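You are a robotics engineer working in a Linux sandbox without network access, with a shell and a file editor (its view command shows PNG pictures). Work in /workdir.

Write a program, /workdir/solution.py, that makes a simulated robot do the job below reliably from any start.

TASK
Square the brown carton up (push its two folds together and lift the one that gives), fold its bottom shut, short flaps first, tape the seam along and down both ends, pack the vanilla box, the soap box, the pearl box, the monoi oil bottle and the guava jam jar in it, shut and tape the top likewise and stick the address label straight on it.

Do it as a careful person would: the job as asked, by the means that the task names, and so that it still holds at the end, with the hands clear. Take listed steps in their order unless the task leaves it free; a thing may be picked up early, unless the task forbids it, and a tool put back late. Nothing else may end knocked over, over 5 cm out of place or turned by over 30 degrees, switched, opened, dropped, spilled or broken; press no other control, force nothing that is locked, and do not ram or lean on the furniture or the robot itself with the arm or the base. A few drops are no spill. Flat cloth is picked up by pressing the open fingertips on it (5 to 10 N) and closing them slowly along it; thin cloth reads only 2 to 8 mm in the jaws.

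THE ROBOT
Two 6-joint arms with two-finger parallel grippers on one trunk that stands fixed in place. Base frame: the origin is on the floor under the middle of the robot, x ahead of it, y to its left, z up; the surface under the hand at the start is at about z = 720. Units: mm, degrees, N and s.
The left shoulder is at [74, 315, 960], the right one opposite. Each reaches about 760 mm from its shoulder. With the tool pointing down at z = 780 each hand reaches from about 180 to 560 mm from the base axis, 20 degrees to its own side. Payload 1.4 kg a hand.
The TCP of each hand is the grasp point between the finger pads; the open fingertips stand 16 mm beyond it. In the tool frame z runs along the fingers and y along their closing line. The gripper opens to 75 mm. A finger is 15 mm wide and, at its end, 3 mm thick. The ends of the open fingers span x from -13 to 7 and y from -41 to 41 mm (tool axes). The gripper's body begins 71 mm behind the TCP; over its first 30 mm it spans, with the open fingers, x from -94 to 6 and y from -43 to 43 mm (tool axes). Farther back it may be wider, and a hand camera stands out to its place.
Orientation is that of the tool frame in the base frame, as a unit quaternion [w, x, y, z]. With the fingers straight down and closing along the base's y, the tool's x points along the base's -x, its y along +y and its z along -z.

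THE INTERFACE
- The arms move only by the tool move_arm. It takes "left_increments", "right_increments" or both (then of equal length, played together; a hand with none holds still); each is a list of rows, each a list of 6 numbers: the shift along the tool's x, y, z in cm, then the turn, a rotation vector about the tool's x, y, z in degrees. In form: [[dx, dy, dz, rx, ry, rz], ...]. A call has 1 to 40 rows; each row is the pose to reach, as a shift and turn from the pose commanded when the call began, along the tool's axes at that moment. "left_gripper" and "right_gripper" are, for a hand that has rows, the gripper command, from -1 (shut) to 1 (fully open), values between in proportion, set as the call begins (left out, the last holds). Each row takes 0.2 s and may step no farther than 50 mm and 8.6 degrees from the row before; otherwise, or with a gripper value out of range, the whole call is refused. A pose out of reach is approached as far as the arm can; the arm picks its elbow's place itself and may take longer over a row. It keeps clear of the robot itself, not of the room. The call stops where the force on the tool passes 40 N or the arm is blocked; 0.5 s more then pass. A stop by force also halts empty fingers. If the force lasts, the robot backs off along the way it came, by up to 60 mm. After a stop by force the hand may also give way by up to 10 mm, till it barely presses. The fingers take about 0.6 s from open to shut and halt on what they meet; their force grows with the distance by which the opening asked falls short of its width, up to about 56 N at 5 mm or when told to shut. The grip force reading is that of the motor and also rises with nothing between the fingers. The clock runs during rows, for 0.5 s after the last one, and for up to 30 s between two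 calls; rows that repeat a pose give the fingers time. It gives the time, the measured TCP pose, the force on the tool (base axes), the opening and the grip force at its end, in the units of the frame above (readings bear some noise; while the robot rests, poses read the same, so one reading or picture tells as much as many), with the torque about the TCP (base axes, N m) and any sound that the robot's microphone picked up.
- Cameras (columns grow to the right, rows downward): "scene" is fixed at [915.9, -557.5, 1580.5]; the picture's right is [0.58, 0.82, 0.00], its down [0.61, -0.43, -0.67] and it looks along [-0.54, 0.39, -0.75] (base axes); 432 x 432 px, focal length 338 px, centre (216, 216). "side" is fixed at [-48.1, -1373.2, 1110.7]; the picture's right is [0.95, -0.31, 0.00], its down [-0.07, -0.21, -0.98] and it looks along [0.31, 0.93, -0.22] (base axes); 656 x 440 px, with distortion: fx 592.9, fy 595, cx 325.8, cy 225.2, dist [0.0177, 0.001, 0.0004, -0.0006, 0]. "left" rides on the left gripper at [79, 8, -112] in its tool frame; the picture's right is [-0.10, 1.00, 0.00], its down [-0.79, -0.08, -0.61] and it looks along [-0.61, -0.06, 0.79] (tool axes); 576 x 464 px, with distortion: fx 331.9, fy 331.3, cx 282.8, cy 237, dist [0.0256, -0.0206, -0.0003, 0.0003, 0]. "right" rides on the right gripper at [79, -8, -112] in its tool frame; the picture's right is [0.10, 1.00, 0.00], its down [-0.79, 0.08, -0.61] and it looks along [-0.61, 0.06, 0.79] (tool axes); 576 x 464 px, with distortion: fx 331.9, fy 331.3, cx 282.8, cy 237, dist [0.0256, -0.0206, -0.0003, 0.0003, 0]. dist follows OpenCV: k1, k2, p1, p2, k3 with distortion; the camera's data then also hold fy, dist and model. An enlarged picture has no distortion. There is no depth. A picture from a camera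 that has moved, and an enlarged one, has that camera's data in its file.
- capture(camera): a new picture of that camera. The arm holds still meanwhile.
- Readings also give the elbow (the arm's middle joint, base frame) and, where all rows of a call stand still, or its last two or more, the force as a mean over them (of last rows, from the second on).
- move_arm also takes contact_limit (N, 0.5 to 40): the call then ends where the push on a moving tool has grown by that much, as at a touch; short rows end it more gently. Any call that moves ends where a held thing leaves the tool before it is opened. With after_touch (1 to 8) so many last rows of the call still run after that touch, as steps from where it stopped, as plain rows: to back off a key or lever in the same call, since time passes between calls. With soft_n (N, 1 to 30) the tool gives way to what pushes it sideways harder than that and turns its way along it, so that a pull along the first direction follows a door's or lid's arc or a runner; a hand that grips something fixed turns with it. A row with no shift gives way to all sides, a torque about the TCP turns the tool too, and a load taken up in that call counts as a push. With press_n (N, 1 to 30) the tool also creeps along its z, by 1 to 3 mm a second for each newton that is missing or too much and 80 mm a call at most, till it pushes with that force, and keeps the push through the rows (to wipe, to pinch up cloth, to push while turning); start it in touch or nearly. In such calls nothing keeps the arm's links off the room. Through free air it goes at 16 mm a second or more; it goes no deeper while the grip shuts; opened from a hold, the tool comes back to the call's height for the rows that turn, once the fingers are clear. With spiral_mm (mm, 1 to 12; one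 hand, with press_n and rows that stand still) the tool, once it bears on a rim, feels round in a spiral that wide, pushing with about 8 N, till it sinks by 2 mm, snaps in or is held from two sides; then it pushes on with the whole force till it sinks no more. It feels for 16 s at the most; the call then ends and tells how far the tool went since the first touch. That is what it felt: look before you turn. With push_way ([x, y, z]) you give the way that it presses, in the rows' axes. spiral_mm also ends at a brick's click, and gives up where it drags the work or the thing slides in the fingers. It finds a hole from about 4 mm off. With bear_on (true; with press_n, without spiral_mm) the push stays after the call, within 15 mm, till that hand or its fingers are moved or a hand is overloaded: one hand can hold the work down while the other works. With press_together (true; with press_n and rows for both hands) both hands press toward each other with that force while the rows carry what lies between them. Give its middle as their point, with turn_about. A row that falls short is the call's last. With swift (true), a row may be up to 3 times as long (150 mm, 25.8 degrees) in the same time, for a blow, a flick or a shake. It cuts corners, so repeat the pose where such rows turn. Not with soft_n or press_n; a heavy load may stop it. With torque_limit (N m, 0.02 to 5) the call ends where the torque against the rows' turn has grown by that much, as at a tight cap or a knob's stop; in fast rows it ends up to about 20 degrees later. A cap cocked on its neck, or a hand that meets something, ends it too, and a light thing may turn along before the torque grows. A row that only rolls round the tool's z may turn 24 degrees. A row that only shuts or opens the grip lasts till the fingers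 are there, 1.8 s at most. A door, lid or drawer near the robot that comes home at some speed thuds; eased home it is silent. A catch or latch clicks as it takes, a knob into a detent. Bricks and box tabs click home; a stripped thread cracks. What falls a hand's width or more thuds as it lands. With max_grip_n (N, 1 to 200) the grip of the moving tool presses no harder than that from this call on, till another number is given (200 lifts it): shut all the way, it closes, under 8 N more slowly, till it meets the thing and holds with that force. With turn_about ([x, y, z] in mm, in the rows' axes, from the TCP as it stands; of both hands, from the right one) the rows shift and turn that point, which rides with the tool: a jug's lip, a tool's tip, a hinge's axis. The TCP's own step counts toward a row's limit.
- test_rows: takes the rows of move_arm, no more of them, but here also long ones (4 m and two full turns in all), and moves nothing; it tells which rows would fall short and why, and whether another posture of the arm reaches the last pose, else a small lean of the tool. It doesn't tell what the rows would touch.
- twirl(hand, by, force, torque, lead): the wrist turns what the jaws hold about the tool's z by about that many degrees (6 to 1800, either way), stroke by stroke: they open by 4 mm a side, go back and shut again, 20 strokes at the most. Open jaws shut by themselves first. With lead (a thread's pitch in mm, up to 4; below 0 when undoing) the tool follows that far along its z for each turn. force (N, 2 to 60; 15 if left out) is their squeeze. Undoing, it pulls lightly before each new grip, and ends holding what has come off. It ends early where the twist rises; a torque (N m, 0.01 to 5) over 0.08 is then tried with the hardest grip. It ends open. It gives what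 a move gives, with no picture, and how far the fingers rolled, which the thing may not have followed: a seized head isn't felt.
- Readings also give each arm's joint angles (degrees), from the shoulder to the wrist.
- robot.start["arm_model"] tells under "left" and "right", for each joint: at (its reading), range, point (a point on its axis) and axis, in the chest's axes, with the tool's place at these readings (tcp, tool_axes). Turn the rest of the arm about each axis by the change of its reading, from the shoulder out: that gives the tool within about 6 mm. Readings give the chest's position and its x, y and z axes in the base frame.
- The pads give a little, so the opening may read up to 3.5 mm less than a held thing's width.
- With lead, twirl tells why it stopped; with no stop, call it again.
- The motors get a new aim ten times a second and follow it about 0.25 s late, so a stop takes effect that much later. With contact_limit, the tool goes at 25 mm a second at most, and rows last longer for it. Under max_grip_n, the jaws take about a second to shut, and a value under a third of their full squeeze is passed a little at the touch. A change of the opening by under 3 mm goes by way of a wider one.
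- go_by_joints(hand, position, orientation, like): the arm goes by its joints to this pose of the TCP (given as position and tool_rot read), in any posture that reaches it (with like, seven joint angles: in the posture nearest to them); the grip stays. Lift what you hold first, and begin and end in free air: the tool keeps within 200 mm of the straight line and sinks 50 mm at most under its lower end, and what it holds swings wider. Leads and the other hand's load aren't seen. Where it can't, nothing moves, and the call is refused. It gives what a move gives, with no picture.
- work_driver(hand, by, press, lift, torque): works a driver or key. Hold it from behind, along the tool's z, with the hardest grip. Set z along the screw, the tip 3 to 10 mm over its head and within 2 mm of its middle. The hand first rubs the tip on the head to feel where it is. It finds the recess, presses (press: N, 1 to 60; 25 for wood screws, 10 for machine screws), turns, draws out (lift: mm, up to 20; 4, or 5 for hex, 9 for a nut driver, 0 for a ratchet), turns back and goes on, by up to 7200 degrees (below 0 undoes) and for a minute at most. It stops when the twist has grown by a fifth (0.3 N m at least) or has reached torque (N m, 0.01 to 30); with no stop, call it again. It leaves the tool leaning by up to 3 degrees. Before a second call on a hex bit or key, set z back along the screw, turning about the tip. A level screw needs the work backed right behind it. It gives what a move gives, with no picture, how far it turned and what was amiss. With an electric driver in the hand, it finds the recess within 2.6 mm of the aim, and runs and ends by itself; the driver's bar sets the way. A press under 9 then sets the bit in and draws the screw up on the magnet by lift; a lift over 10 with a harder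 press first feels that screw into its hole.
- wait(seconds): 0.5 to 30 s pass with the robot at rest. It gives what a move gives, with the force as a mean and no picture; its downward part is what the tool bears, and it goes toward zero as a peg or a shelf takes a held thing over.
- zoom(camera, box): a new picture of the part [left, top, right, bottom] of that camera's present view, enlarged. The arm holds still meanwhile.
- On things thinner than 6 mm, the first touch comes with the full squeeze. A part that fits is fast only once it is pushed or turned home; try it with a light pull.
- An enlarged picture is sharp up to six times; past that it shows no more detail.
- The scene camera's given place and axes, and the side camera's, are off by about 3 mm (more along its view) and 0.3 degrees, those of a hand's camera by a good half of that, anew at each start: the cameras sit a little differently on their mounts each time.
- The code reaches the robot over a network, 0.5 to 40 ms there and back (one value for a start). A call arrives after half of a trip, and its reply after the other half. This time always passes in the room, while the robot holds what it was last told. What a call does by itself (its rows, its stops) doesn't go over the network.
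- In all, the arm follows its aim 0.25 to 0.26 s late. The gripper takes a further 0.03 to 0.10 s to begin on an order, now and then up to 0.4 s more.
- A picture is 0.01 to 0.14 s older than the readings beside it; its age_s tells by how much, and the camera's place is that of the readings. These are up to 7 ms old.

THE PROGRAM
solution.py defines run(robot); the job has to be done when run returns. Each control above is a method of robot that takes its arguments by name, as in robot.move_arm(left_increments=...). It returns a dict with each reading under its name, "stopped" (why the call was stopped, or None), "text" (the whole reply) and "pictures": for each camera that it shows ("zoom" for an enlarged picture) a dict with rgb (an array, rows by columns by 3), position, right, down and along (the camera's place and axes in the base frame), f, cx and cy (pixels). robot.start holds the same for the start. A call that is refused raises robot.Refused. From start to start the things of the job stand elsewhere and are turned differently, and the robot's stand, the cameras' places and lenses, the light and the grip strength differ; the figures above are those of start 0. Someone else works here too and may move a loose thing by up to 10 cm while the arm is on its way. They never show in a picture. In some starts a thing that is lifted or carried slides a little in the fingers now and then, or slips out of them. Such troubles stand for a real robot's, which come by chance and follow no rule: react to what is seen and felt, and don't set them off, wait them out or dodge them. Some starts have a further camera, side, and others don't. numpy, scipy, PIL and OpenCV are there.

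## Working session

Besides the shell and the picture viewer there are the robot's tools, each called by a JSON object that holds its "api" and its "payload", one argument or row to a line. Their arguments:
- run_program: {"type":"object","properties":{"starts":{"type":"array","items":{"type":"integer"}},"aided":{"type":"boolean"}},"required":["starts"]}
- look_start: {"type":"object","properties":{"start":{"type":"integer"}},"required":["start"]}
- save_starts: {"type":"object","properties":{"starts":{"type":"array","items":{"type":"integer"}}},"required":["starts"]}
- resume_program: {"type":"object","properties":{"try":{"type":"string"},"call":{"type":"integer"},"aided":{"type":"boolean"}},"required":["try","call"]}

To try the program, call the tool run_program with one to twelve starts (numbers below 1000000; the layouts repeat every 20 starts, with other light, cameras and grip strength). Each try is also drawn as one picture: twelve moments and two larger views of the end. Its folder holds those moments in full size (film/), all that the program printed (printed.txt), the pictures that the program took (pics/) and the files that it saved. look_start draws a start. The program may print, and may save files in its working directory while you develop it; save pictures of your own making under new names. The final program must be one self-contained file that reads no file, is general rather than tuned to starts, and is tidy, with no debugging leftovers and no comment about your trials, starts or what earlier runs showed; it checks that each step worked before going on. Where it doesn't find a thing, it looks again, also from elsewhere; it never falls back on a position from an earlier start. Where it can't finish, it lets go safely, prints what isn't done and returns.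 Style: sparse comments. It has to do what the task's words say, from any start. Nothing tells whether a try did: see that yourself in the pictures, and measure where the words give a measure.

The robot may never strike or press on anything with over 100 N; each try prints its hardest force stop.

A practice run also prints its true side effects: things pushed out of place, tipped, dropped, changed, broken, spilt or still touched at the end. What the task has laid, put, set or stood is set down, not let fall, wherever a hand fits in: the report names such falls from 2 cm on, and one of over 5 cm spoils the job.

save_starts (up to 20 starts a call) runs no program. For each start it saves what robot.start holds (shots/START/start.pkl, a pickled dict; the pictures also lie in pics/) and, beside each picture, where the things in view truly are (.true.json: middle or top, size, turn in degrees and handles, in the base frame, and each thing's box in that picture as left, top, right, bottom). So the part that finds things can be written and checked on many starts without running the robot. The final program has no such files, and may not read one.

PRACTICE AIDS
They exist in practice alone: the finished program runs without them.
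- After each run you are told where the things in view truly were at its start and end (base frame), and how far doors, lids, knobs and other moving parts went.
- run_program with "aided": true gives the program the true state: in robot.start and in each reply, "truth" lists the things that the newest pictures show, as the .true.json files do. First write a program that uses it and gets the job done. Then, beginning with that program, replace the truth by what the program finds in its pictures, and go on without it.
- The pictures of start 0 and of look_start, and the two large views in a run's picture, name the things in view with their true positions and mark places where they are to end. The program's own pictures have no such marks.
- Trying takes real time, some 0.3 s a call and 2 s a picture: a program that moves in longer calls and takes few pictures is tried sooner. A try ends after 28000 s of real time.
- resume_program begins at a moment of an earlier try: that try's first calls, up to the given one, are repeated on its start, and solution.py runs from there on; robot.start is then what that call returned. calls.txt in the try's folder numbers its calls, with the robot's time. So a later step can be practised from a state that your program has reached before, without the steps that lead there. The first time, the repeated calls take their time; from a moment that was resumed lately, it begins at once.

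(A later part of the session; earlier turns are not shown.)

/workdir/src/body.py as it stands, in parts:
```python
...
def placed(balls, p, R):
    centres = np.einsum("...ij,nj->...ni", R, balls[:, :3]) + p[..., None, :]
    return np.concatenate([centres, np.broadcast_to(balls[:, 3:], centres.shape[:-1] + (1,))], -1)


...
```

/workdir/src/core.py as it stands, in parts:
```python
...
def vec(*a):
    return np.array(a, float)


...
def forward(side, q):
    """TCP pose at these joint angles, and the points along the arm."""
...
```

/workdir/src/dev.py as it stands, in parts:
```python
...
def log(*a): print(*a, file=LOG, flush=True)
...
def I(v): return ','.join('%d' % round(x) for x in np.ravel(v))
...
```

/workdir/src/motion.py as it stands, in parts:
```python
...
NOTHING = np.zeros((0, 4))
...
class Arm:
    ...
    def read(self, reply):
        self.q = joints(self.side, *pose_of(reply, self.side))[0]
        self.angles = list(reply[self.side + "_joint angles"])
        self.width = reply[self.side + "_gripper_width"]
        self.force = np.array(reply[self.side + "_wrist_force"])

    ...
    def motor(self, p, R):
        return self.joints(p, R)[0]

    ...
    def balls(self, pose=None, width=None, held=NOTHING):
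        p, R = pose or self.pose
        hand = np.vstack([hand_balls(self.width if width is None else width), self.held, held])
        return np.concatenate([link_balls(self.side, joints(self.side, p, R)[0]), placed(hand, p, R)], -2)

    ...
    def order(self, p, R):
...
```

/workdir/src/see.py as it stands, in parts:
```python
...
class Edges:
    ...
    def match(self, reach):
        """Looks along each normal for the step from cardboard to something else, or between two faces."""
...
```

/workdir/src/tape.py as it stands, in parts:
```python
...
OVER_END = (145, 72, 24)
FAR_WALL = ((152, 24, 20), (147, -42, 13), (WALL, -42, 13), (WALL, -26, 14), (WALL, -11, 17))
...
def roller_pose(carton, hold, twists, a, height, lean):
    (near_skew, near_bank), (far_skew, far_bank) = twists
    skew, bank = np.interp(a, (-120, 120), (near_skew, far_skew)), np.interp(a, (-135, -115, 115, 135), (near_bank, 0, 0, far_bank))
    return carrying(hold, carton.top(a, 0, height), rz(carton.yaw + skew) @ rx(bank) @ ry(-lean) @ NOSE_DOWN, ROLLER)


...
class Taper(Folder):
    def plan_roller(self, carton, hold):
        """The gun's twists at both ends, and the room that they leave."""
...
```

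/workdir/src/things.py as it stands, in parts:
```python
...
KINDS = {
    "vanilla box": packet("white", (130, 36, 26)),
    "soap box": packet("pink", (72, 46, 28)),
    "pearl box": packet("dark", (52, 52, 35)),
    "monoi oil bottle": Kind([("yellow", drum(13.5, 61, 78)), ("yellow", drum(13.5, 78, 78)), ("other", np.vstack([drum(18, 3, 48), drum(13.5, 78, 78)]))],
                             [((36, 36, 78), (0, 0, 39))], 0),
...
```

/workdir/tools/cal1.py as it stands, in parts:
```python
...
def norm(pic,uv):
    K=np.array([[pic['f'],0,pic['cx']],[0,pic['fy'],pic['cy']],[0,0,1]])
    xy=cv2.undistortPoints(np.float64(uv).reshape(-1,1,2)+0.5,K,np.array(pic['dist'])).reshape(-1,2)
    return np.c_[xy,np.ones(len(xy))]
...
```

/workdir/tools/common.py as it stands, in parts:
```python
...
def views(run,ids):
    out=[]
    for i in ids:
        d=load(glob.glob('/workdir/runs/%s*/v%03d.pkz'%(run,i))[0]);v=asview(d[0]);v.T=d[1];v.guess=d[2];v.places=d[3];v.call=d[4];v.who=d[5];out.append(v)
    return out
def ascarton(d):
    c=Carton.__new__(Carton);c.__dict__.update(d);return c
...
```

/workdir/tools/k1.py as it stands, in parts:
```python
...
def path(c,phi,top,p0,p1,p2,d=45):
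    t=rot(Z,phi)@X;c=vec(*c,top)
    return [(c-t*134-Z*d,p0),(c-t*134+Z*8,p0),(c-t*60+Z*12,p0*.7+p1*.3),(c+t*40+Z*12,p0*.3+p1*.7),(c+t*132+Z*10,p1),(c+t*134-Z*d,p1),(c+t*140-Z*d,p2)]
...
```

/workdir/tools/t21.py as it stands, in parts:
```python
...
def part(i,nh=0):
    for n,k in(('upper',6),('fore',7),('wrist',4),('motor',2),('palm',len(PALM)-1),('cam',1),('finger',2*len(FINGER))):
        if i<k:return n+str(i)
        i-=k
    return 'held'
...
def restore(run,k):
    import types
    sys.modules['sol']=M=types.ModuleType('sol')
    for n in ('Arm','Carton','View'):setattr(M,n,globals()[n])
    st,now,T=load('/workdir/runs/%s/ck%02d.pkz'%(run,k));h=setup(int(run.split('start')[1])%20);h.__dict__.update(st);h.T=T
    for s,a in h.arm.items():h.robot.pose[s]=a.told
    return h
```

```bash
cd /workdir && sed -n '/== ck09/,$p' runs/079_start107/log.txt | cut -c1-190 | head -70
```

```text
== ck09 call 452 t806 cpu 5 08:29:56
== 9 fold_short
  choose plan/plan_flaps ['0', '0', '0'] 27
  choose plan/plan_flaps ['0', '0', '0'] 25
m453 t808 arrive/travel l e0,0,0 F-1,0,1  
m454 t812 arrive/travel r e3,1,0 F0,0,1  
  SAW v99 83 upright [401.9   3.3 -87.4] w88 3,-2,0,89 90,90,90,90 off 1 
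m458 t815 fold_short/come_to_flaps l e1,0,2 F-1,-1,2 r e1,1,0 F-2,0,0  
m459 t815 come_to_flaps/settle l e0,-2,3 F-1,0,4  
m460 t816 come_to_flaps/settle l e2,-1,3 F0,-1,7  
m461 t817 fold_short/come_to_flaps l e2,-4,17 F-2,0,14 r e0,0,-2 F4,0,0  
m462 t818 fold_short/press l e2,-6,18 F-1,-1,12 r e-2,1,-1 F2,-4,1  ltf=14
m463 t819 fold_short/press l e2,-6,18 F-2,-1,11 r e-3,-5,-2 F2,-4,3  ltf=38
m464 t821 fold_short/press l e2,-6,18 F-1,-1,11 r e-3,-16,-9 F0,-5,4  ltf=66
m465 t822 fold_short/press l e2,-6,19 F-2,0,12 r e-1,-8,-6 F-1,0,3  ltf=95
m466 t823 fold_short/press l e2,-7,26 F-6,-1,22 r e3,-3,-2 F0,0,4  ltf=100 rtf=-8
m467 t825 fold_short/press r e5,5,7 F-2,3,3  ltf=140
m469 t839 fold_short/press r e-1,0,-4 F1,1,1  ltf=110
m470 t842 fold_short l e-1,-3,-4 F1,-2,-1 r e0,2,-2 F-1,2,-1  brow=312,18,777,92,90 ltf=89 guav=403,19,757,97,0 mono=360,29,762,-57,0 pear=378,-50,745,-179,0 soap=448,-54,741,93,0 vani=439,7
  SAW v102 65/66/78 upright [398.5  26.5 -88.8] w88 -2,90,1,-10 90,90,90,90 off 23 
  choose plan/plan_flaps ['0', '0', '0'] 26
  choose plan/plan_flaps ['0', '0', '0'] 28
m474 t849 arrive/travel l e3,-11,10 F-3,-4,2  brow=309,71,777,89,90 ltf=85 rtf=-12 guav=400,67,756,94,0 mono=358,79,762,-59,0 pear=372,0,745,179,0 soap=442,-7,741,91,0 vani=439,121,740,94,0
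m475 t852 arrive/travel r e2,0,0 F2,0,1  
  SAW v105 52/86 upright [395.2  75.7 -91.6] w88 -2,89,-1,-14 90,90,90,90 off 49 
  choose plan/plan_flaps ['0', '0', '0'] 23
  choose plan/plan_flaps ['0', '0', '0'] 34
m479 t855 arrive/travel l e0,-13,14 F-2,-4,3  brow=308,121,777,86,90 rtf=-14 guav=398,113,756,91,0 mono=357,127,762,-62,0 pear=367,47,745,176,0 soap=436,37,741,88,0 vani=439,165,740,91,0
m481 t857 arrive/travel l e1,-12,15 F1,-1,6  
m482 t858 arrive/travel r e1,1,3 F-3,-1,0  
  SAW v108 69/83 upright [393.5 122.8 -93.7] w87 -2,89,0,-16 90,90,90,90 off 47 
  choose plan/plan_flaps ['0', '0', '0'] 18
  choose plan/plan_flaps ['0', '0', '0'] 37
m486 t864 arrive/travel l e-1,-13,10 F-4,-4,1  brow=305,153,777,84,90 rtf=-28 guav=395,141,756,89,0 mono=355,157,762,-65,0 pear=361,77,745,173,0 soap=430,63,741,86,0 vani=438,192,740,88,0
m488 t867 arrive/travel l e-2,-12,10 F-1,-4,2  
m489 t868 arrive/travel r e1,1,3 F0,0,0  
  SAW v111 76 upright [390.2 147.6 -95.7] w87 -3,86,0,-11 90,90,90,90 off 25 
  choose plan/plan_flaps ['0', '20', '0'] 23
  choose plan/plan_flaps ['0', '0', '0'] 40
m493 t870 arrive/travel l e-2,-12,4 F4,0,2  brow=309,168,777,86,90 rtf=-30 guav=400,159,756,91,0 mono=358,174,762,-62,0 pear=368,93,745,176,0 soap=437,83,741,88,0 vani=441,211,740,91,0
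m494 t872 arrive/travel r e0,0,2 F-3,-3,-1  
  SAW v114 85 upright [394.8 167.4 -93.8] w87 -2,85,2,-6 90,90,90,90 off 20 
  choose plan/plan_flaps ['0', '20', '0'] 21
  choose plan/plan_flaps ['0', '0', '0'] 38
m498 t873 arrive/travel l e-1,-8,5 F-2,-2,2  brow=310,191,777,87,90 rtf=-23 guav=400,184,756,92,0 mono=359,198,762,-62,0 pear=370,118,745,176,0 soap=439,108,741,88,0 vani=441,236,740,91,0
m499 t874 arrive/travel r e-1,0,1 F-3,-2,-1  rtf=-13
  SAW v117 79 upright [395.4 192.2 -93.2] w88 -1,85,1,-4 90,90,90,90 off 25 
Traceback (most recent call last):
  File "solution.py", line 2611, in play
    name(g) if callable(name) else getattr(g, name)(*args)
                                   ~~~~~~~~~~~~~~~~^^^^^^^
  File "solution.py", line 1802, in fold_short
    options = self.come_to_flaps(True, {"left": 66, "right": 66})
  File "solution.py", line 1784, in come_to_flaps
    options = self.approach(plan)
  File "solution.py", line 1340, in approach
    raise Trouble("the carton does not stay in its place")
sol.Trouble: the carton does not stay in its place

m503 t877 give_up l e-1,0,-3 F0,-1,-1  
m504 t878 give_up r e0,1,-5 F1,1,0  
m505 t882 home/travel l e-2,-1,-1 F1,0,0  
m506 t886 home/travel r e2,0,0 F1,-2,1  
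```

```bash
cd /workdir && grep -n "SAW\|== " runs/079_start107/log.txt | sed -n '/ck07/,/v102/p' | cut -c1-150; sed -n '/== ck11/,$p' runs/079_start104/log.txt | cut -c1-200 | head -90
```

```text
257:== ck07 call 265 t507 cpu 3 08:22:35
258:== 7 pack_all
294:  SAW v68 87 upright [422.  -35.8  -0.2] w88 -4,4,5,-3 90,90,90,90 off 1 
308:  SAW v70 88 upright [ 425.9  -34.1 -180.9] w88 7,-3,-4,1 90,90,90,90 off 4 
317:  SAW v72 83 upright [ 432.3   35.5 -104.7] w89 5,-5,0,3 90,90,90,90 off 8 
322:  SAW v74 69/69/80 upright [ 435.7   35.  -106.3] w88 0,-1,2,4 90,90,90,90 off 3 
331:  SAW v76 72/77 upright [425.5 104.9 -29.9] w87 -3,-1,6,4 90,90,90,90 off 5 
347:  SAW v79 72/73/75 upright [423.7 106.7 -29.5] w86 -4,0,1,91 90,90,90,90 off 2 
393:  SAW v86 64/63/66 upright [424.6 107.3 -30.7] w86 -6,-1,1,94 90,90,90,90 off 2 
414:  SAW v89 68/70/69 upright [424.4 108.  -31. ] w86 -2,-2,2,94 90,90,90,90 off 1 
433:  SAW v92 67/63/65 upright [424.7 108.1 -30.5] w86 -2,-1,1,93 90,90,90,90 off 1 
443:== ck08 call 438 t787 cpu 42 08:29:25
444:== 8 to_short
449:  SAW v94 70/67/66 upright [424.5 107.1 -30.8] w86 -2,-2,5,93 90,90,90,90 off 1 
458:  SAW v96 78 upright [402.4   3.3 -87.2] w89 0,-2,2,90 90,90,90,90 off 6 
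459:== ck09 call 452 t806 cpu 5 08:29:56
460:== 9 fold_short
465:  SAW v99 83 upright [401.9   3.3 -87.4] w88 3,-2,0,89 90,90,90,90 off 1 
478:  SAW v102 65/66/78 upright [398.5  26.5 -88.8] w88 -2,90,1,-10 90,90,90,90 off 23 
== ck11 call 466 t866 cpu 53 08:33:20
== 11 seal
  choose plan/plan_flaps ['0', '0', '0'] 125
  choose plan/plan_flaps ['0', '0', '0'] 121
m467 t871 arrive/travel l e1,0,-4 F2,-3,2  
m468 t873 arrive/travel r e-3,-2,-2 F-1,0,1  
  SAW v106 85 upright [ 443.3 -140.3    3.1] w88 -5,84,4,93 90,90,90,90 off 2 
m472 t875 crease_long/come_to_flaps l e2,1,1 F-3,2,0 r e-2,-1,-3 F-2,0,0  
m473 t875 come_to_flaps/settle l e1,-2,1 F-1,1,0 r e-1,0,-2 F1,-1,0  
m474 t876 come_to_flaps/settle l e-1,2,-7 F1,0,-1 r e0,0,2 F1,-1,-2  
m475 t877 crease_long/come_to_flaps l e-2,2,0 F-4,3,0 r e1,0,2 F2,0,1  
m476 t878 crease_long/fold_long l e-3,-7,2 F1,5,0 r e-1,7,4 F1,-4,-1  btf=11 ftf=5
m477 t879 crease_long/fold_long l e-4,-4,3 F-1,7,2 r e-1,7,4 F2,-5,0  btf=14
m478 t880 crease_long/fold_long l e-3,6,-5 F-1,7,2 r e-1,7,4 F0,-4,0  btf=17
m479 t881 crease_long/fold_long l e-4,18,-12 F-2,11,3 r e0,7,4 F0,-5,0  btf=21
m480 t882 crease_long/fold_long l e-5,32,-18 F-1,9,5 r e2,3,4 F2,-5,1  brow=453,-234,777,-175,90 btf=14 guav=457,-150,756,-112,0 mono=436,-187,762,97,0 vani=397,-107,740,5,0
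m481 t883 crease_long/fold_long l e-7,44,-25 F-1,9,5 r e2,0,3 F2,-4,-1  btf=8 guav=458,-153,756,-112,0 mono=437,-190,763,97,0 pear=524,-168,745,9,0 soap=518,-103,741,-177,0 vani=397,-110,740,5,0
m482 t884 crease_long/fold_long l e-7,45,-7 F-2,10,16 r e3,-1,3 F2,-2,0  
m483 t886 seal/crease_long l e-8,45,-9 F-2,7,20 r e3,-5,2 F3,-1,0  ftf=3
m484 t887 crease_long/fold_long l e-8,44,-9 F-1,10,19 r e-1,-4,1 F1,-9,1  brow=453,-237,778,-175,90 ftf=16
m485 t888 crease_long/fold_long l e-8,44,-9 F-3,11,20 r e-2,-3,1 F2,-7,1  ftf=26
m486 t889 crease_long/fold_long l e-8,44,-9 F-2,11,19 r e-3,-4,-1 F-1,-6,2  ftf=37 ltf=87 mono=434,-191,763,97,0
m487 t890 crease_long/fold_long l e-8,44,-9 F-3,11,19 r e-3,-3,-3 F0,-6,3  ftf=50
m488 t890 crease_long/fold_long l e-8,44,-9 F-1,10,20 r e-4,-5,-4 F-1,-6,3  ftf=62
m489 t892 crease_long/fold_long l e-8,44,-9 F-3,11,19 r e-4,-8,-5 F1,-4,4  ftf=77 ltf=89
m490 t893 crease_long/fold_long l e-8,45,-9 F-2,9,19 r e-4,-9,-3 F0,-4,8  ftf=90
m492 t916 seal/crease_long l e-5,1,-5 F3,-2,1 r e1,3,6 F-2,1,-2  brow=459,-256,777,-172,90 ftf=53 guav=459,-172,757,-109,0 mono=439,-211,763,101,0 pear=525,-183,745,12,0 soap=516,-118,741,-174,0 vani=
  choose take_gun/plan_slant ['28'] 7
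m493 t918 arrive/travel r e-2,2,3 F0,1,2  
  find tape gun [ 528.9 -422.5   11.5] 0.53 v[107]
m495 t920 take_gun/pick r e-2,0,2 F-3,1,1  
m496 t921 pick/settle r e-1,0,-1 F-2,1,0  
m497 t922 take_gun/pick r e0,-1,-1 F0,0,1  
  grip right 22.0
m499 t925 take_gun/pick r e2,0,-4 F-1,0,-5 w22  blue=525,-423,786,11,0
m500 t926 take_gun/pick r e2,0,-3 F0,-1,-5 w22  blue=525,-423,846,11,1
m501 t928 arrive/travel l e-2,3,2 F-1,4,0  
m502 t935 arrive/travel r e2,-2,-6 F6,-2,-3 w22 T[147,19,66 b0] R[144,-2,65] 
  SAW v109 38/59/78 upright [ 445.1 -171.6    8.6] w89 54,88,5,92 90,90,90,90 off 38 
m505 t942 home/travel l e-1,-3,1 F-1,-3,-2 T[143,20,67 b0] R[146,23,66] 
m506 t944 arrive/travel r e-2,-1,4 F-4,2,-6 w22 T[144,-2,79 b0] R[145,1,76] 
m507 t952 arrive/travel l e2,2,5 F-2,4,-1 T[147,-2,79 b0] R[145,1,76] 
  SAW v111 83/83 upright [ 444.8 -170.7    8.9] w89 54,88,5,90 90,90,90,90 off 1 
  GUN v112 True T[146,-2,79 b0] R[143,-2,80]
  choose plan_straddle/plan_beside ['-10', '50'] 12
  ! 956.9 ['right hand out of reach, approached as far as the arm can: row 3 (row 3: the arm would meet the other arm; short by 7.0 mm and 1.0 degrees)']
  ! 956.9 ['right hand would fall short: row 1, 2, 3, 4 (row 1: the arm would meet the other arm; short by 16.0 mm and 2.0 degrees; no clear posture reaches the last pose f']
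m513 t958 tape/roll r e0,0,0 F-3,1,-5 w22 T[152,-5,60 b0] R[151,-3,62] 
  ! 959.0 ['left hand out of reach, approached as far as the arm can: row 1 (row 1: the arm would meet the other arm; short by 19.0 mm and 2.0 degrees)']
  ! 959.0 ['left hand would fall short: row 1, 2 (row 1: the arm would meet the other arm; short by 40.0 mm and 2.0 degrees; no clear posture reaches the last pose from her']
m516 t959 seal l e0,0,0 F0,3,-1 T[152,-5,60 b0] R[151,-3,62] 
m518 t966 arrive/travel r e-1,-2,-1 F-5,3,-4 w22  blue=523,-425,846,10,0
m519 t968 return_gun/put r e0,-1,1 F-1,-1,-4 w22  blue=524,-423,768,10,0
m520 t969 put/lower r e-4,-1,2 F-1,-1,4 w22  blue=520,-423,749,10,0
m522 t972 return_gun/put r e0,3,-3 F2,0,-1  
m524 t975 home/travel r e2,-1,0 F-2,1,-2  
m526 t981 home/travel l e-1,-3,-2 F2,1,1  
  choose plan/plan_flaps ['0', '0', '0'] 101
  choose plan/plan_flaps ['0', '0', '0'] 99
m527 t983 arrive/travel r e1,1,-1 F-4,0,-1  
m528 t987 arrive/travel l e1,1,2 F-2,3,-1  
  SAW v115 91 upright [ 444.8 -170.4    9. ] w90 54,89,9,90 90,90,90,90 off 0 
m532 t989 crease_long/come_to_flaps l e1,0,1 F-3,3,0 r e0,-1,0 F1,0,0  
m533 t990 crease_long/come_to_flaps l e2,1,2 F-2,2,0 r e-1,-1,0 F0,0,1  
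m534 t991 crease_long/fold_long l e1,0,3 F-1,4,0 r e-6,-1,-8 F1,-2,3  ftf=78
m535 t992 crease_long/fold_long l e2,1,2 F-1,2,1 r e-6,-2,-3 F-1,-3,9  ftf=90
m536 t993 seal/crease_long l e2,2,5 F-3,2,0 r e-7,-3,-5 F-1,0,15  
m537 t994 crease_long/fold_long l e2,-6,4 F0,6,2 r e-7,-2,-5 F1,-4,18  btf=21
m538 t995 crease_long/fold_long l e-1,-1,3 F-2,7,2 r e-7,-2,-5 F1,-4,17  btf=28
m539 t996 crease_long/fold_long l e-1,-1,2 F-2,6,3 r e-7,-2,-5 F1,-4,16  btf=40
m540 t997 crease_long/fold_long l e-2,-1,2 F-2,5,4 r e-7,-2,-5 F0,-4,17  btf=53
m541 t998 crease_long/fold_long l e-3,0,0 F-1,3,5 r e-7,-2,-5 F0,-3,17  btf=69
m542 t999 crease_long/fold_long l e-2,-3,0 F2,-2,5 r e-7,-2,-5 F0,-2,18  btf=86
m544 t1023 seal/crease_long l e-2,-1,-4 F4,-3,0 r e-1,1,-1 F-3,1,-2  btf=53 ftf=53
  choose take_gun/plan_slant ['40'] -6
m545 t1024 arrive/travel r e-1,2,-2 F3,-2,-1  
  find tape gun [ 526.4 -424.5   11.3] 0.50 v[116]
m547 t1026 take_gun/pick r e0,0,1 F-2,1,2  
m548 t1027 pick/settle r e1,-1,0 F0,0,1  
m549 t1028 take_gun/pick r e-1,0,-1 F0,0,1  
  grip right 21.9
m551 t1031 take_gun/pick r e2,0,-2 F1,-1,-6 w21  blue=523,-424,786,10,0
m552 t1032 take_gun/pick r e0,0,-4 F0,0,-6 w21  blue=521,-423,844,10,0
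m553 t1034 arrive/travel l e0,2,2 F-1,5,-1  
m555 t1044 arrive/travel r e-2,0,0 F3,0,-2 w21 T[141,2,74 b0] R[142,1,72] 
  SAW v118 86/87 upright [ 444.5 -171.2    8.7] w89 54,89,53,90 90,90,90,90 off 1 
  GUN v119 True T[141,1,74 b0] R[141,1,74]
  choose plan_straddle/plan_beside ['-10', '50'] 12
  ! 1047.8 ['right hand out of reach, approached as far as the arm can: row 4 (row 4: the arm would meet the other arm; short by 10.0 mm and 1.0 degrees)']
  ! 1047.8 ['right hand would fall short: row 1, 2, 3 (row 1: the arm would meet the other arm; short by 17.0 mm and 1.0 degrees; no clear posture reaches the last pose from']
```

```bash
cd /workdir && sed -n '/== ck11/,$p' runs/079_start104/log.txt | cut -c1-180 | sed -n '91,135p'; cat tools/t21.py | cut -c1-220; sed -n '325,349p' runs/079_start107/log.txt | cut -c1-160
```

```text
m561 t1048 tape/roll r e0,0,0 F-4,0,-7 w21 T[152,0,54 b0] R[150,-1,53] 
  ! 1049.7 ['left hand out of reach, approached as far as the arm can: row 1 (row 1: the arm would meet the other arm; short by 15.0 mm and 2.0 degrees)']
  ! 1049.7 ['left hand would fall short: row 1, 2 (row 1: the arm would meet the other arm; short by 30.0 mm and 4.0 degrees; no clear posture reaches the last pose from her']
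m564 t1050 tape/shut_long l e0,0,0 F-2,3,-1 T[152,0,54 b0] R[150,-1,53] 
  ! 1051.4 ['left hand out of reach, approached as far as the arm can: row 1 (row 1: the arm would meet the other arm; short by 4.0 mm and 1.0 degrees)']
  ! 1051.4 ['left hand would fall short: row 1, 2, 3, 4, 5, 6, 7, 8, 9 (row 1: the arm would meet the other arm; short by 11.0 mm and 2.0 degrees; another posture of the arm']
m567 t1053 tape/shut_long l e0,0,0 F0,2,-1 T[152,0,54 b0] R[150,-1,53] 
m568 t1056 tape/shut_long l e-12,22,-21 F-2,6,3 T[151,0,54 b0] R[150,-1,53] brow=469,-268,777,-167,90 ftf=74 guav=463,-184,756,-104,0 mono=446,-225,762,105,0 pear=530,-191,745,16,0
  ! 1058.1 ['stopped in row 3 (left hand): the held thing left the tool; the commanded pose is now the measured one']
m571 t1060 tape/shut_long l e-11,27,-15 F0,2,10 T[163,18,60 b-2] R[162,6,59] brow=466,-272,777,-170,90 btf=55 ftf=53 guav=464,-188,756,-107,0 mono=446,-228,762,102,0 pear=530,-198,
m572 t1061 tape/shut_long l e-11,30,-3 F-1,2,16 L80 T[161,28,59 b-2] R[162,6,60] brow=462,-277,777,-172,90 btf=48 guav=463,-192,756,-109,0 mono=443,-232,762,101,0 pear=529,-204,745
m573 t1064 tape/roll l e-11,30,-3 F-1,1,17 L80 r e4,8,6 F5,-1,-4 w21 T[145,35,-36 b-2] R[146,15,-36] 
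m574 t1065 tape/roll l e-9,32,-4 F-6,4,18 r e-3,8,10 F-2,0,-5 w21 T[139,36,-31 b-2] R[133,17,-32] 
m575 t1066 tape/roll l e-9,32,-4 F-5,3,17 r e-2,8,4 F7,0,-4 w21 T[139,37,-10 b-2] R[133,16,-12] 
m576 t1069 tape/roll l e-11,30,-3 F-2,2,17 L80 r e4,4,10 F5,0,-4 w21 T[132,33,35 b-2] R[130,11,33] 
m577 t1070 tape/roll l e-11,30,-3 F-2,1,18 L80 r e11,3,16 F6,0,-3 w21 T[131,30,40 b-2] R[129,7,36] 
m578 t1071 tape/roll l e-11,30,-3 F-2,0,17 L80 r e9,2,5 F3,2,-1 w21 T[128,19,31 b1] R[124,-3,24] 
m579 t1072 tape/roll l e-10,31,-4 F-3,1,16 L80 r e18,2,2 F4,4,-1 w21 T[130,20,28 b0] R[122,-4,22] vani=400,-156,740,8,0
  ! 1074.2 ['stopped in row 5 (left hand): the held thing left the tool; the commanded pose is now the measured one']
m582 t1076 seal/tape l e-2,1,-13 F0,-5,0 T[160,-58,-23 b4] R[33,-18,-25] brow=327,-212,777,-179,90 btf=29 guav=337,-128,756,-115,0 mono=311,-165,762,93,0 pear=403,-147,745,5,0 soap
m584 t1081 home/travel l e0,-1,2 F0,-1,-2 T[203,-183,-24 b4] R[30,-17,-26] brow=353,133,777,165,90 btf=38 guav=387,210,756,-132,0 mono=351,184,762,76,0 pear=444,173,745,-12,0 soap=
m585 t1086 tape/roll r e-17,-5,-30 F1,0,-3 w21 T[69,-237,-26 b3] R[-114,-13,-27] 
  choose plan_pin/plan_beside ['-90', '46'] -3
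m586 t1090 tape/travel l e-2,2,2 F-3,2,-1 T[69,-237,-26 b3] R[-114,-13,-27] cart=814,-70,853,-90,0
m587 t1092 seal/tape l e-2,-3,3 F0,0,0 T[69,-237,-26 b3] R[-114,-13,-28] 
m588 t1094 tape/roll l e-41,38,-68 F-1,1,0 r e-11,-4,-24 F0,0,-4 w21 T[53,-240,-17 b2] R[-131,-12,-19] 
m589 t1095 tape/roll l e-41,38,-68 F-2,1,0 r e-10,-5,-24 F-1,1,-4 w21 T[58,-240,-17 b2] R[-125,-12,-19] 
m590 t1096 tape/roll l e-41,38,-68 F-1,0,0 r e-9,-5,-24 F-3,2,-6 w21 T[63,-238,-17 b2] R[-121,-13,-19] 
m591 t1099 tape/roll l e-41,38,-68 F-1,1,0 r e0,0,2 F0,0,-3 w21 T[39,-231,-15 b6] R[-140,4,-19] 
m592 t1100 tape/roll l e-41,38,-68 F-1,0,1 r e0,0,2 F-1,-2,-4 w21 T[45,-226,-16 b5] R[-132,5,-19] 
m593 t1101 tape/roll l e-50,34,-67 F0,0,0 r e17,-5,5 F0,0,-5 w21 T[81,-224,7 b8] R[-95,-8,5] 
m594 t1103 tape/roll l e-50,34,-67 F-1,1,0 r e16,-4,5 F-1,0,-4 w21  blue=244,-188,914,4,81
m595 t1105 tape/roll l e-50,34,-67 F-1,0,-1 r e28,-3,13 F-1,0,-5 w21 T[106,-218,-24 b9] R[-71,-9,-27] 
m596 t1109 tape/roll l e-44,39,-69 F0,0,1 r e-3,-3,1 F0,1,-5 w21 T[18,-241,33 b5] R[-163,2,31] 
m597 t1110 seal l e-1,0,0 F2,-1,0 T[18,-241,33 b5] R[-163,1,31] 
m599 t1119 arrive/travel r e1,-1,3 F-4,2,-4 w21  blue=522,-424,849,10,1
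m600 t1120 return_gun/put r e-1,-2,1 F0,0,-4 w21  blue=520,-422,767,10,1
m601 t1121 lower/settle r e0,1,0 F-3,1,-3 w21  
m602 t1123 put/lower r e0,0,3 F-2,0,4 w21  blue=523,-420,749,11,0
m604 t1126 return_gun/put r e-1,2,-3 F1,0,0  
m605 t1128 home/travel r e1,1,0 F1,-2,0  
m606 t1132 home/travel l e-1,-1,0 F1,1,2  
m608 t1140 arrive/travel l e2,0,1 F-1,0,-1  
m610 t1145 home/travel l e0,-3,0 F1,1,1  
m611 t1147 arrive/travel r e-1,0,0 F0,1,2  
import sys;sys.argv=sys.argv[:1];__name__='x';exec(open('tools/t20.py').read())
g=setup(0)
def show(side,path):
    for p in path:
        q,sp=g.arm[side].joints(*p);print(side[0],I(p[0]),'q',I(q),'spare %.0f'%sp,'m %.0f'%g.arm[side].margin(*p))
def part(i,nh=0):
    for n,k in(('upper',6),('fore',7),('wrist',4),('motor',2),('palm',len(PALM)-1),('cam',1),('finger',2*len(FINGER))):
        if i<k:return n+str(i)
        i-=k
    return 'held'
def why(s,paths,width=0,skip=("carton","table"),alone=False,also=(),held=NOTHING):
    out=[]
    for side,path in paths.items():
        P=stack(path);m=s.arm[side].margin(*P);k=m.argmin();q,sp=s.arm[side].joints(*path[k]);out.append((2.5*m[k],'reach %s#%d q%s sp%d'%(side[0],k,I(q),sp)))
        B=s.arm[side].balls(P,each(width,side),held if side==list(paths)[-1] else NOTHING)
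        named=[(n,b) for n,bs in s.blocks.items() if n not in skip for b in bs]+[('also%d'%i,b) for i,b in enumerate(also)]
        for n,b in named:
            d=block_gap(B[:,6:,None,:],[b]);k,i=np.unravel_index(d.argmin(),d.shape);out.append((d.min(),'%s %s#%d %s'%(n,side[0],k,part(i+6))))
        d=B[:,6:19+len(PALM),2]-B[:,6:19+len(PALM),3]-TABLE;out.append((d.min(),'table'))
    return ' | '.join('%d %s'%o for o in sorted(out)[:3])
def restore(run,k):
    import types
    sys.modules['sol']=M=types.ModuleType('sol')
    for n in ('Arm','Carton','View'):setattr(M,n,globals()[n])
    st,now,T=load('/workdir/runs/%s/ck%02d.pkz'%(run,k));h=setup(int(run.split('start')[1])%20);h.__dict__.update(st);h.T=T
    for s,a in h.arm.items():h.robot.pose[s]=a.told
    return h
m326 t596 drag/settle l e1,-1,2 F2,-2,0  
m327 t597 bring/drag l e1,-2,2 F0,0,1  
  grip left 2.7
m329 t605 bring/drag l e-1,2,2 F0,0,0  brow=385,24,778,149,90 vani=407,161,740,150,0
m330 t606 bring/drag l e-1,2,3 F-1,1,0  
m332 t608 bring/drag l e2,-1,2 F1,0,-2  
  SAW v76 72/77 upright [425.5 104.9 -29.9] w87 -3,-1,6,4 90,90,90,90 off 5 
  choose pack/plan_pack ['40', '-6'] 13
  choose take_good/plan_pick ['-15'] 22
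m335 t614 arrive/travel l e-2,-3,2 F-2,-2,1  
  find soap box [523.9 413.  -15.1] 0.59 v[77]
m337 t615 take_good/pick l e-2,-1,2 F-2,0,0  
m338 t616 pick/settle l e2,1,1 F0,0,1  
m339 t617 pick/settle l e-1,-1,-2 F0,1,0  
m340 t618 take_good/pick l e-3,-1,-3 F0,0,0  
m341 t619 pick/settle l e4,0,1 F-2,-1,-1  
m342 t619 pick/settle l e-3,1,-4 F0,1,0  
  grip left 45.6
m344 t624 take_good/pick l e-3,1,-7 F-1,0,-2 w45  soap=528,409,772,166,0
m345 t625 take_good/pick l e-1,1,-6 F-1,0,-2 w45  soap=529,409,833,166,1
  choose plan/plan_slot ['0', '0'] 6
m346 t628 arrive/travel l e-1,0,-1 F1,-1,1 w45  soap=495,61,962,150,1
  SAW v79 72/73/75 upright [423.7 106.7 -29.5] w86 -4,0,1,91 90,90,90,90 off 2 
m349 t633 pack/stow l e0,-2,-3 F0,1,-2 w45  
m350 t633 stow/settle l e-1,1,-3 F-1,0,-1 w45  soap=494,64,961,151,1
```

```bash
cd /workdir && cat > tools/t56.py <<'EOF'
exec(open('/workdir/tools/t21.py').read())
def pairs(A,B):
    d=np.linalg.norm(A[:,None,:3]-B[None,:,:3],axis=-1)-A[:,None,3]-B[None,:,3]
    i,j=np.unravel_index(d.argmin(),d.shape);return '%.0f %s-%s'%(d.min(),part(i),part(j))
for d in sorted(glob.glob('/workdir/runs/07[89]*')):
    run=os.path.basename(d)
    for l in open(d+'/log.txt'):
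        m=re.match(r'  GUN v(\d+)',l)
        if not m: continue
        v=views(run,[int(m[1])])[0];c=ascarton(v.guess)
        h=restore(run,5);h.carton=c
        hold=v.arms['right'][1];h.right.hold=hold
        tw=h.plan_roller(c,hold)[0]
        L=h.left.balls(v.arms['left'][3],75)
        out=[]
        for at in (OVER_END,FAR_WALL[0]):
            P=roller_pose(c,hold,tw,*at);h.right.held=NOTHING
            out.append(pairs(L,h.right.balls(P,22)))
            h.right.load=(4.2*Z,hold[0]+hold[1]@vec(20,0,29));h.right.aim=P
            out.append('cmd '+pairs(h.left.balls(forward('left',h.left.motor(*v.arms['left'][3]))[:2],75),h.right.balls(h.right.order(*P),22)))
        out.append('gun '+pairs(L,placed(KINDS['tape gun'].balls(hold),*P)).split('-')[0])
        print(run[4:],c.stance[:2],I(c.place),tw,' | '.join(out))
EOF
python3 tools/t56.py | cut -c1-220
```

```text
start80 le 423,-102,4 [(5, 0), (-5, 0)] 89 wrist3-fore2 | cmd 92 wrist3-fore2 | 87 wrist3-fore2 | cmd 90 wrist3-fore2 | gun 125 finger23
start80 le 428,-108,9 [(0, -7), (-5, 7)] 79 wrist3-fore1 | cmd 80 wrist3-fore1 | 77 wrist3-fore1 | cmd 79 wrist3-fore1 | gun 135 finger23
start81 le 407,-103,5 [(5, 0), (-5, 0)] 91 wrist3-fore2 | cmd 93 wrist3-fore2 | 88 wrist3-fore1 | cmd 91 wrist3-fore1 | gun 126 finger23
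start81 up 389,-56,13 [(9, -7), (0, 0)] 92 wrist3-upper5 | cmd 90 wrist3-upper5 | 80 wrist3-upper5 | cmd 80 wrist3-upper5 | gun 127 finger23
start82 le 430,-104,4 [(0, 0), (-5, 7)] 100 wrist3-fore2 | cmd 99 wrist3-fore2 | 96 wrist3-fore2 | cmd 94 wrist3-fore2 | gun 133 finger53
start82 le 436,-103,6 [(0, 0), (-5, 7)] 94 wrist3-fore2 | cmd 92 wrist3-fore2 | 93 wrist3-fore1 | cmd 91 wrist3-fore1 | gun 134 finger53
start82 up 434,-77,7 [(9, -7), (-5, 0)] 97 finger53-palm15 | cmd 105 finger53-palm15 | 97 wrist3-fore2 | cmd 96 wrist3-fore2 | gun 121 finger23
start83 le 447,-135,-1 [(0, 0), (-5, 7)] 106 finger53-finger38 | cmd 101 wrist3-fore2 | 108 wrist3-fore2 | cmd 99 wrist3-fore1 | gun 135 finger53
start83 up 472,-140,-2 [(9, -7), (-5, 0)] 102 finger53-palm15 | cmd 101 wrist3-fore2 | 100 wrist3-fore2 | cmd 93 wrist3-fore2 | gun 124 finger23
start84 le 427,-98,4 [(0, 0), (-5, 7)] 103 finger53-finger38 | cmd 101 wrist3-fore2 | 99 wrist3-fore2 | cmd 99 wrist3-fore1 | gun 134 finger53
start84 up 444,-134,3 [(9, -7), (0, 0)] 94 wrist3-upper5 | cmd 84 wrist3-upper5 | 81 wrist3-upper5 | cmd 75 wrist3-upper5 | gun 128 finger23
start85 le 417,-129,-1 [(5, -7), (-5, 0)] 92 wrist3-fore2 | cmd 91 wrist3-fore2 | 87 wrist3-fore2 | cmd 86 wrist3-fore2 | gun 128 finger23
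start85 up 412,-51,13 [(9, -7), (-5, 0)] 103 finger53-palm15 | cmd 102 wrist3-upper5 | 89 wrist3-upper5 | cmd 87 wrist3-upper5 | gun 126 finger23
start86 le 423,-133,-1 [(5, 0), (-5, 0)] 94 wrist3-fore2 | cmd 92 wrist3-fore2 | 91 wrist3-fore2 | cmd 90 wrist3-fore1 | gun 125 finger23
start86 up 432,-55,8 [(9, -7), (-5, 0)] 102 finger53-palm15 | cmd 115 finger53-palm15 | 108 wrist3-fore2 | cmd 107 wrist3-upper5 | gun 126 finger23
start88 le 456,-136,-1 [(5, 0), (-5, 7)] 104 finger53-finger38 | cmd 105 wrist3-fore2 | 104 wrist3-fore2 | cmd 103 finger53-fore3 | gun 135 finger53
start88 up 479,-102,-2 [(9, -7), (-5, 0)] 104 finger53-palm15 | cmd 118 finger53-palm15 | 112 finger53-palm15 | cmd 119 finger53-fore4 | gun 126 finger23
start89 le 411,-77,4 [(5, 0), (-5, 0)] 105 finger53-palm15 | cmd 113 wrist3-fore3 | 102 wrist3-fore2 | cmd 108 wrist3-fore2 | gun 130 finger23
start89 le 415,-77,6 [(5, 0), (-5, 7)] 102 finger53-palm15 | cmd 110 wrist3-fore3 | 98 wrist3-fore2 | cmd 103 wrist3-fore2 | gun 133 finger23
start89 le 409,-76,7 [(5, 0), (-5, 0)] 88 wrist3-fore2 | cmd 94 wrist3-fore2 | 85 wrist3-fore2 | cmd 89 wrist3-fore2 | gun 122 finger23
start89 le 410,-79,9 [(0, 0), (-5, 7)] 94 wrist3-fore2 | cmd 99 wrist3-fore2 | 90 wrist3-fore2 | cmd 94 wrist3-fore2 | gun 134 finger23
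start89 le 415,-79,10 [(0, 0), (-5, 7)] 90 wrist3-fore2 | cmd 95 wrist3-fore2 | 87 wrist3-fore1 | cmd 92 wrist3-fore1 | gun 134 finger23
start89 le 421,-78,11 [(0, 0), (-5, 7)] 82 wrist3-fore2 | cmd 86 wrist3-fore2 | 79 wrist3-fore1 | cmd 83 wrist3-fore1 | gun 133 finger23
start92 le 428,-106,4 [(5, 0), (-5, 0)] 90 wrist3-fore2 | cmd 97 wrist3-fore2 | 89 wrist3-fore1 | cmd 92 wrist3-fore2 | gun 129 finger23
start92 up 462,-94,2 [(9, -7), (-5, 0)] 102 finger53-palm15 | cmd 112 finger53-palm15 | 108 wrist3-fore2 | cmd 110 finger53-palm15 | gun 125 finger23
start94 le 404,-8,12 [(5, 0), (-5, 7)] 99 finger53-finger38 | cmd 109 finger53-finger38 | 106 finger53-palm15 | cmd 112 finger53-palm15 | gun 135 finger53
start94 up 430,-85,7 [(9, -7), (-5, 0)] 103 finger53-palm15 | cmd 106 wrist3-fore2 | 97 wrist3-upper5 | cmd 92 wrist3-upper5 | gun 126 finger23
start95 le 387,-76,5 [(9, -7), (0, 0)] 105 wrist3-fore2 | cmd 114 wrist3-fore2 | 101 wrist3-fore2 | cmd 107 wrist3-fore2 | gun 127 finger23
start95 up 386,-54,18 [(5, -7), (-5, 0)] 81 wrist3-upper5 | cmd 92 wrist3-upper5 | 64 wrist3-upper5 | cmd 73 wrist3-upper5 | gun 123 finger23
start100 le 428,-108,4 [(0, 0), (-5, 7)] 98 wrist3-fore2 | cmd 99 wrist3-fore2 | 95 wrist3-fore2 | cmd 96 wrist3-fore2 | gun 135 finger53
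start100 up 425,-86,7 [(9, -7), (0, 0)] 93 wrist3-upper5 | cmd 91 wrist3-upper5 | 82 wrist3-upper5 | cmd 82 wrist3-upper5 | gun 126 finger23
start101 le 401,-93,3 [(5, 0), (-5, 0)] 88 wrist3-fore2 | cmd 91 wrist3-fore2 | 84 wrist3-fore2 | cmd 88 wrist3-fore2 | gun 123 finger23
start101 up 390,-43,12 [(9, -7), (0, 0)] 97 wrist3-upper5 | cmd 94 wrist3-upper5 | 84 wrist3-upper5 | cmd 83 wrist3-upper5 | gun 123 finger23
start101 up 390,-43,12 [(9, -7), (0, 0)] 104 wrist3-upper5 | cmd 100 wrist3-upper5 | 89 wrist3-upper5 | cmd 87 wrist3-upper5 | gun 125 finger23
start101 up 390,-43,13 [(9, -7), (0, 0)] 105 wrist3-upper5 | cmd 100 wrist3-upper5 | 90 wrist3-upper5 | cmd 88 wrist3-upper5 | gun 126 finger23
start101 up 390,-43,13 [(9, -7), (0, 0)] 104 wrist3-upper5 | cmd 100 wrist3-upper5 | 89 wrist3-upper5 | cmd 87 wrist3-upper5 | gun 126 finger23
start102 le 418,-105,6 [(0, 0), (-5, 0)] 86 wrist3-fore2 | cmd 84 wrist3-fore2 | 83 wrist3-fore1 | cmd 81 wrist3-fore2 | gun 125 finger23
start102 up 443,-84,8 [(9, -7), (-5, 0)] 101 finger53-palm15 | cmd 105 wrist3-fore2 | 95 wrist3-upper5 | cmd 94 wrist3-upper5 | gun 127 finger23
start103 le 458,-106,-1 [(5, 0), (-5, 7)] 103 finger53-finger38 | cmd 111 finger53-finger38 | 113 finger53-palm15 | cmd 116 wrist3-fore2 | gun 134 finger53
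start103 up 475,-225,-17 [(5, -7), (0, 0)] 110 finger53-palm15 | cmd 120 finger53-palm15 | 112 finger53-palm15 | cmd 110 wrist3-upper5 | gun 126 finger23
start103 up 473,-225,-19 [(9, -7), (0, 0)] 106 finger53-finger38 | cmd 116 finger53-palm15 | 109 finger53-palm15 | cmd 117 wrist3-upper5 | gun 125 finger23
start104 le 428,-106,4 [(0, 0), (-5, 0)] 83 wrist3-fore2 | cmd 81 wrist3-fore2 | 80 wrist3-fore2 | cmd 79 wrist3-fore1 | gun 128 finger23
start104 up 445,-171,9 [(0, -7), (-5, 0)] 33 wrist3-upper5 | cmd 23 wrist3-upper5 | 26 wrist3-upper5 | cmd 22 wrist3-upper5 | gun 124 finger23
start104 up 445,-171,9 [(0, -7), (-5, 0)] 41 wrist3-upper5 | cmd 27 wrist3-upper5 | 25 wrist3-upper5 | cmd 16 wrist3-upper5 | gun 125 finger23
start105 le 425,-95,5 [(5, 0), (-5, 0)] 90 wrist3-fore2 | cmd 91 wrist3-fore2 | 89 wrist3-fore2 | cmd 91 wrist3-fore1 | gun 125 finger23
start105 up 413,-44,11 [(9, -7), (0, 0)] 97 wrist3-upper5 | cmd 94 wrist3-upper5 | 86 wrist3-upper5 | cmd 85 wrist3-upper5 | gun 125 finger23
start106 le 423,-130,-1 [(5, 0), (0, 0)] 93 wrist3-fore1 | cmd 89 wrist3-fore1 | 90 wrist3-fore1 | cmd 90 wrist3-fore1 | gun 129 finger23
start106 up 430,-59,8 [(9, -7), (-5, 0)] 103 finger53-palm15 | cmd 114 wrist3-fore2 | 107 wrist3-fore2 | cmd 103 wrist3-upper5 | gun 128 finger23
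start107 le 420,-73,4 [(5, 0), (-5, 0)] 101 finger53-palm15 | cmd 112 finger53-finger38 | 100 wrist3-fore2 | cmd 110 finger53-finger38 | gun 127 finger23
start108 le 445,-184,-3 [(0, 0), (-5, 7)] 86 wrist3-fore2 | cmd 87 wrist3-fore1 | 83 wrist3-fore1 | cmd 86 wrist3-fore1 | gun 133 finger23
start108 le 441,-183,-5 [(0, -7), (-5, 0)] 77 wrist3-fore2 | cmd 77 wrist3-fore2 | 74 wrist3-fore1 | cmd 76 wrist3-fore1 | gun 122 finger23
start108 up 465,-144,-3 [(9, -7), (-5, 0)] 99 finger53-palm15 | cmd 108 wrist3-fore2 | 100 wrist3-fore2 | cmd 99 wrist3-upper5 | gun 124 finger23
start109 le 409,-70,4 [(5, 0), (-5, 0)] 100 finger53-palm15 | cmd 108 wrist3-fore3 | 97 wrist3-fore2 | cmd 103 wrist3-fore2 | gun 124 finger23
start109 up 441,-67,7 [(9, -7), (-5, 0)] 98 finger53-palm15 | cmd 107 wrist3-fore3 | 93 wrist3-fore2 | cmd 99 wrist3-fore2 | gun 122 finger23
start110 le 428,-108,4 [(5, 0), (-5, 0)] 86 wrist3-fore2 | cmd 93 wrist3-fore2 | 84 wrist3-fore1 | cmd 90 wrist3-fore2 | gun 129 finger23
start110 up 442,-147,3 [(9, -7), (-5, 0)] 96 wrist3-upper5 | cmd 103 wrist3-upper5 | 79 wrist3-upper5 | cmd 86 wrist3-upper5 | gun 126 finger23
start111 le 410,-105,3 [(5, 0), (-5, 0)] 96 wrist3-fore2 | cmd 104 wrist3-fore2 | 93 wrist3-fore2 | cmd 102 wrist3-fore1 | gun 126 finger23
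start111 up 383,-51,13 [(9, -7), (0, 0)] 94 wrist3-upper5 | cmd 96 wrist3-upper5 | 81 wrist3-upper5 | cmd 86 wrist3-upper5 | gun 125 finger23
```

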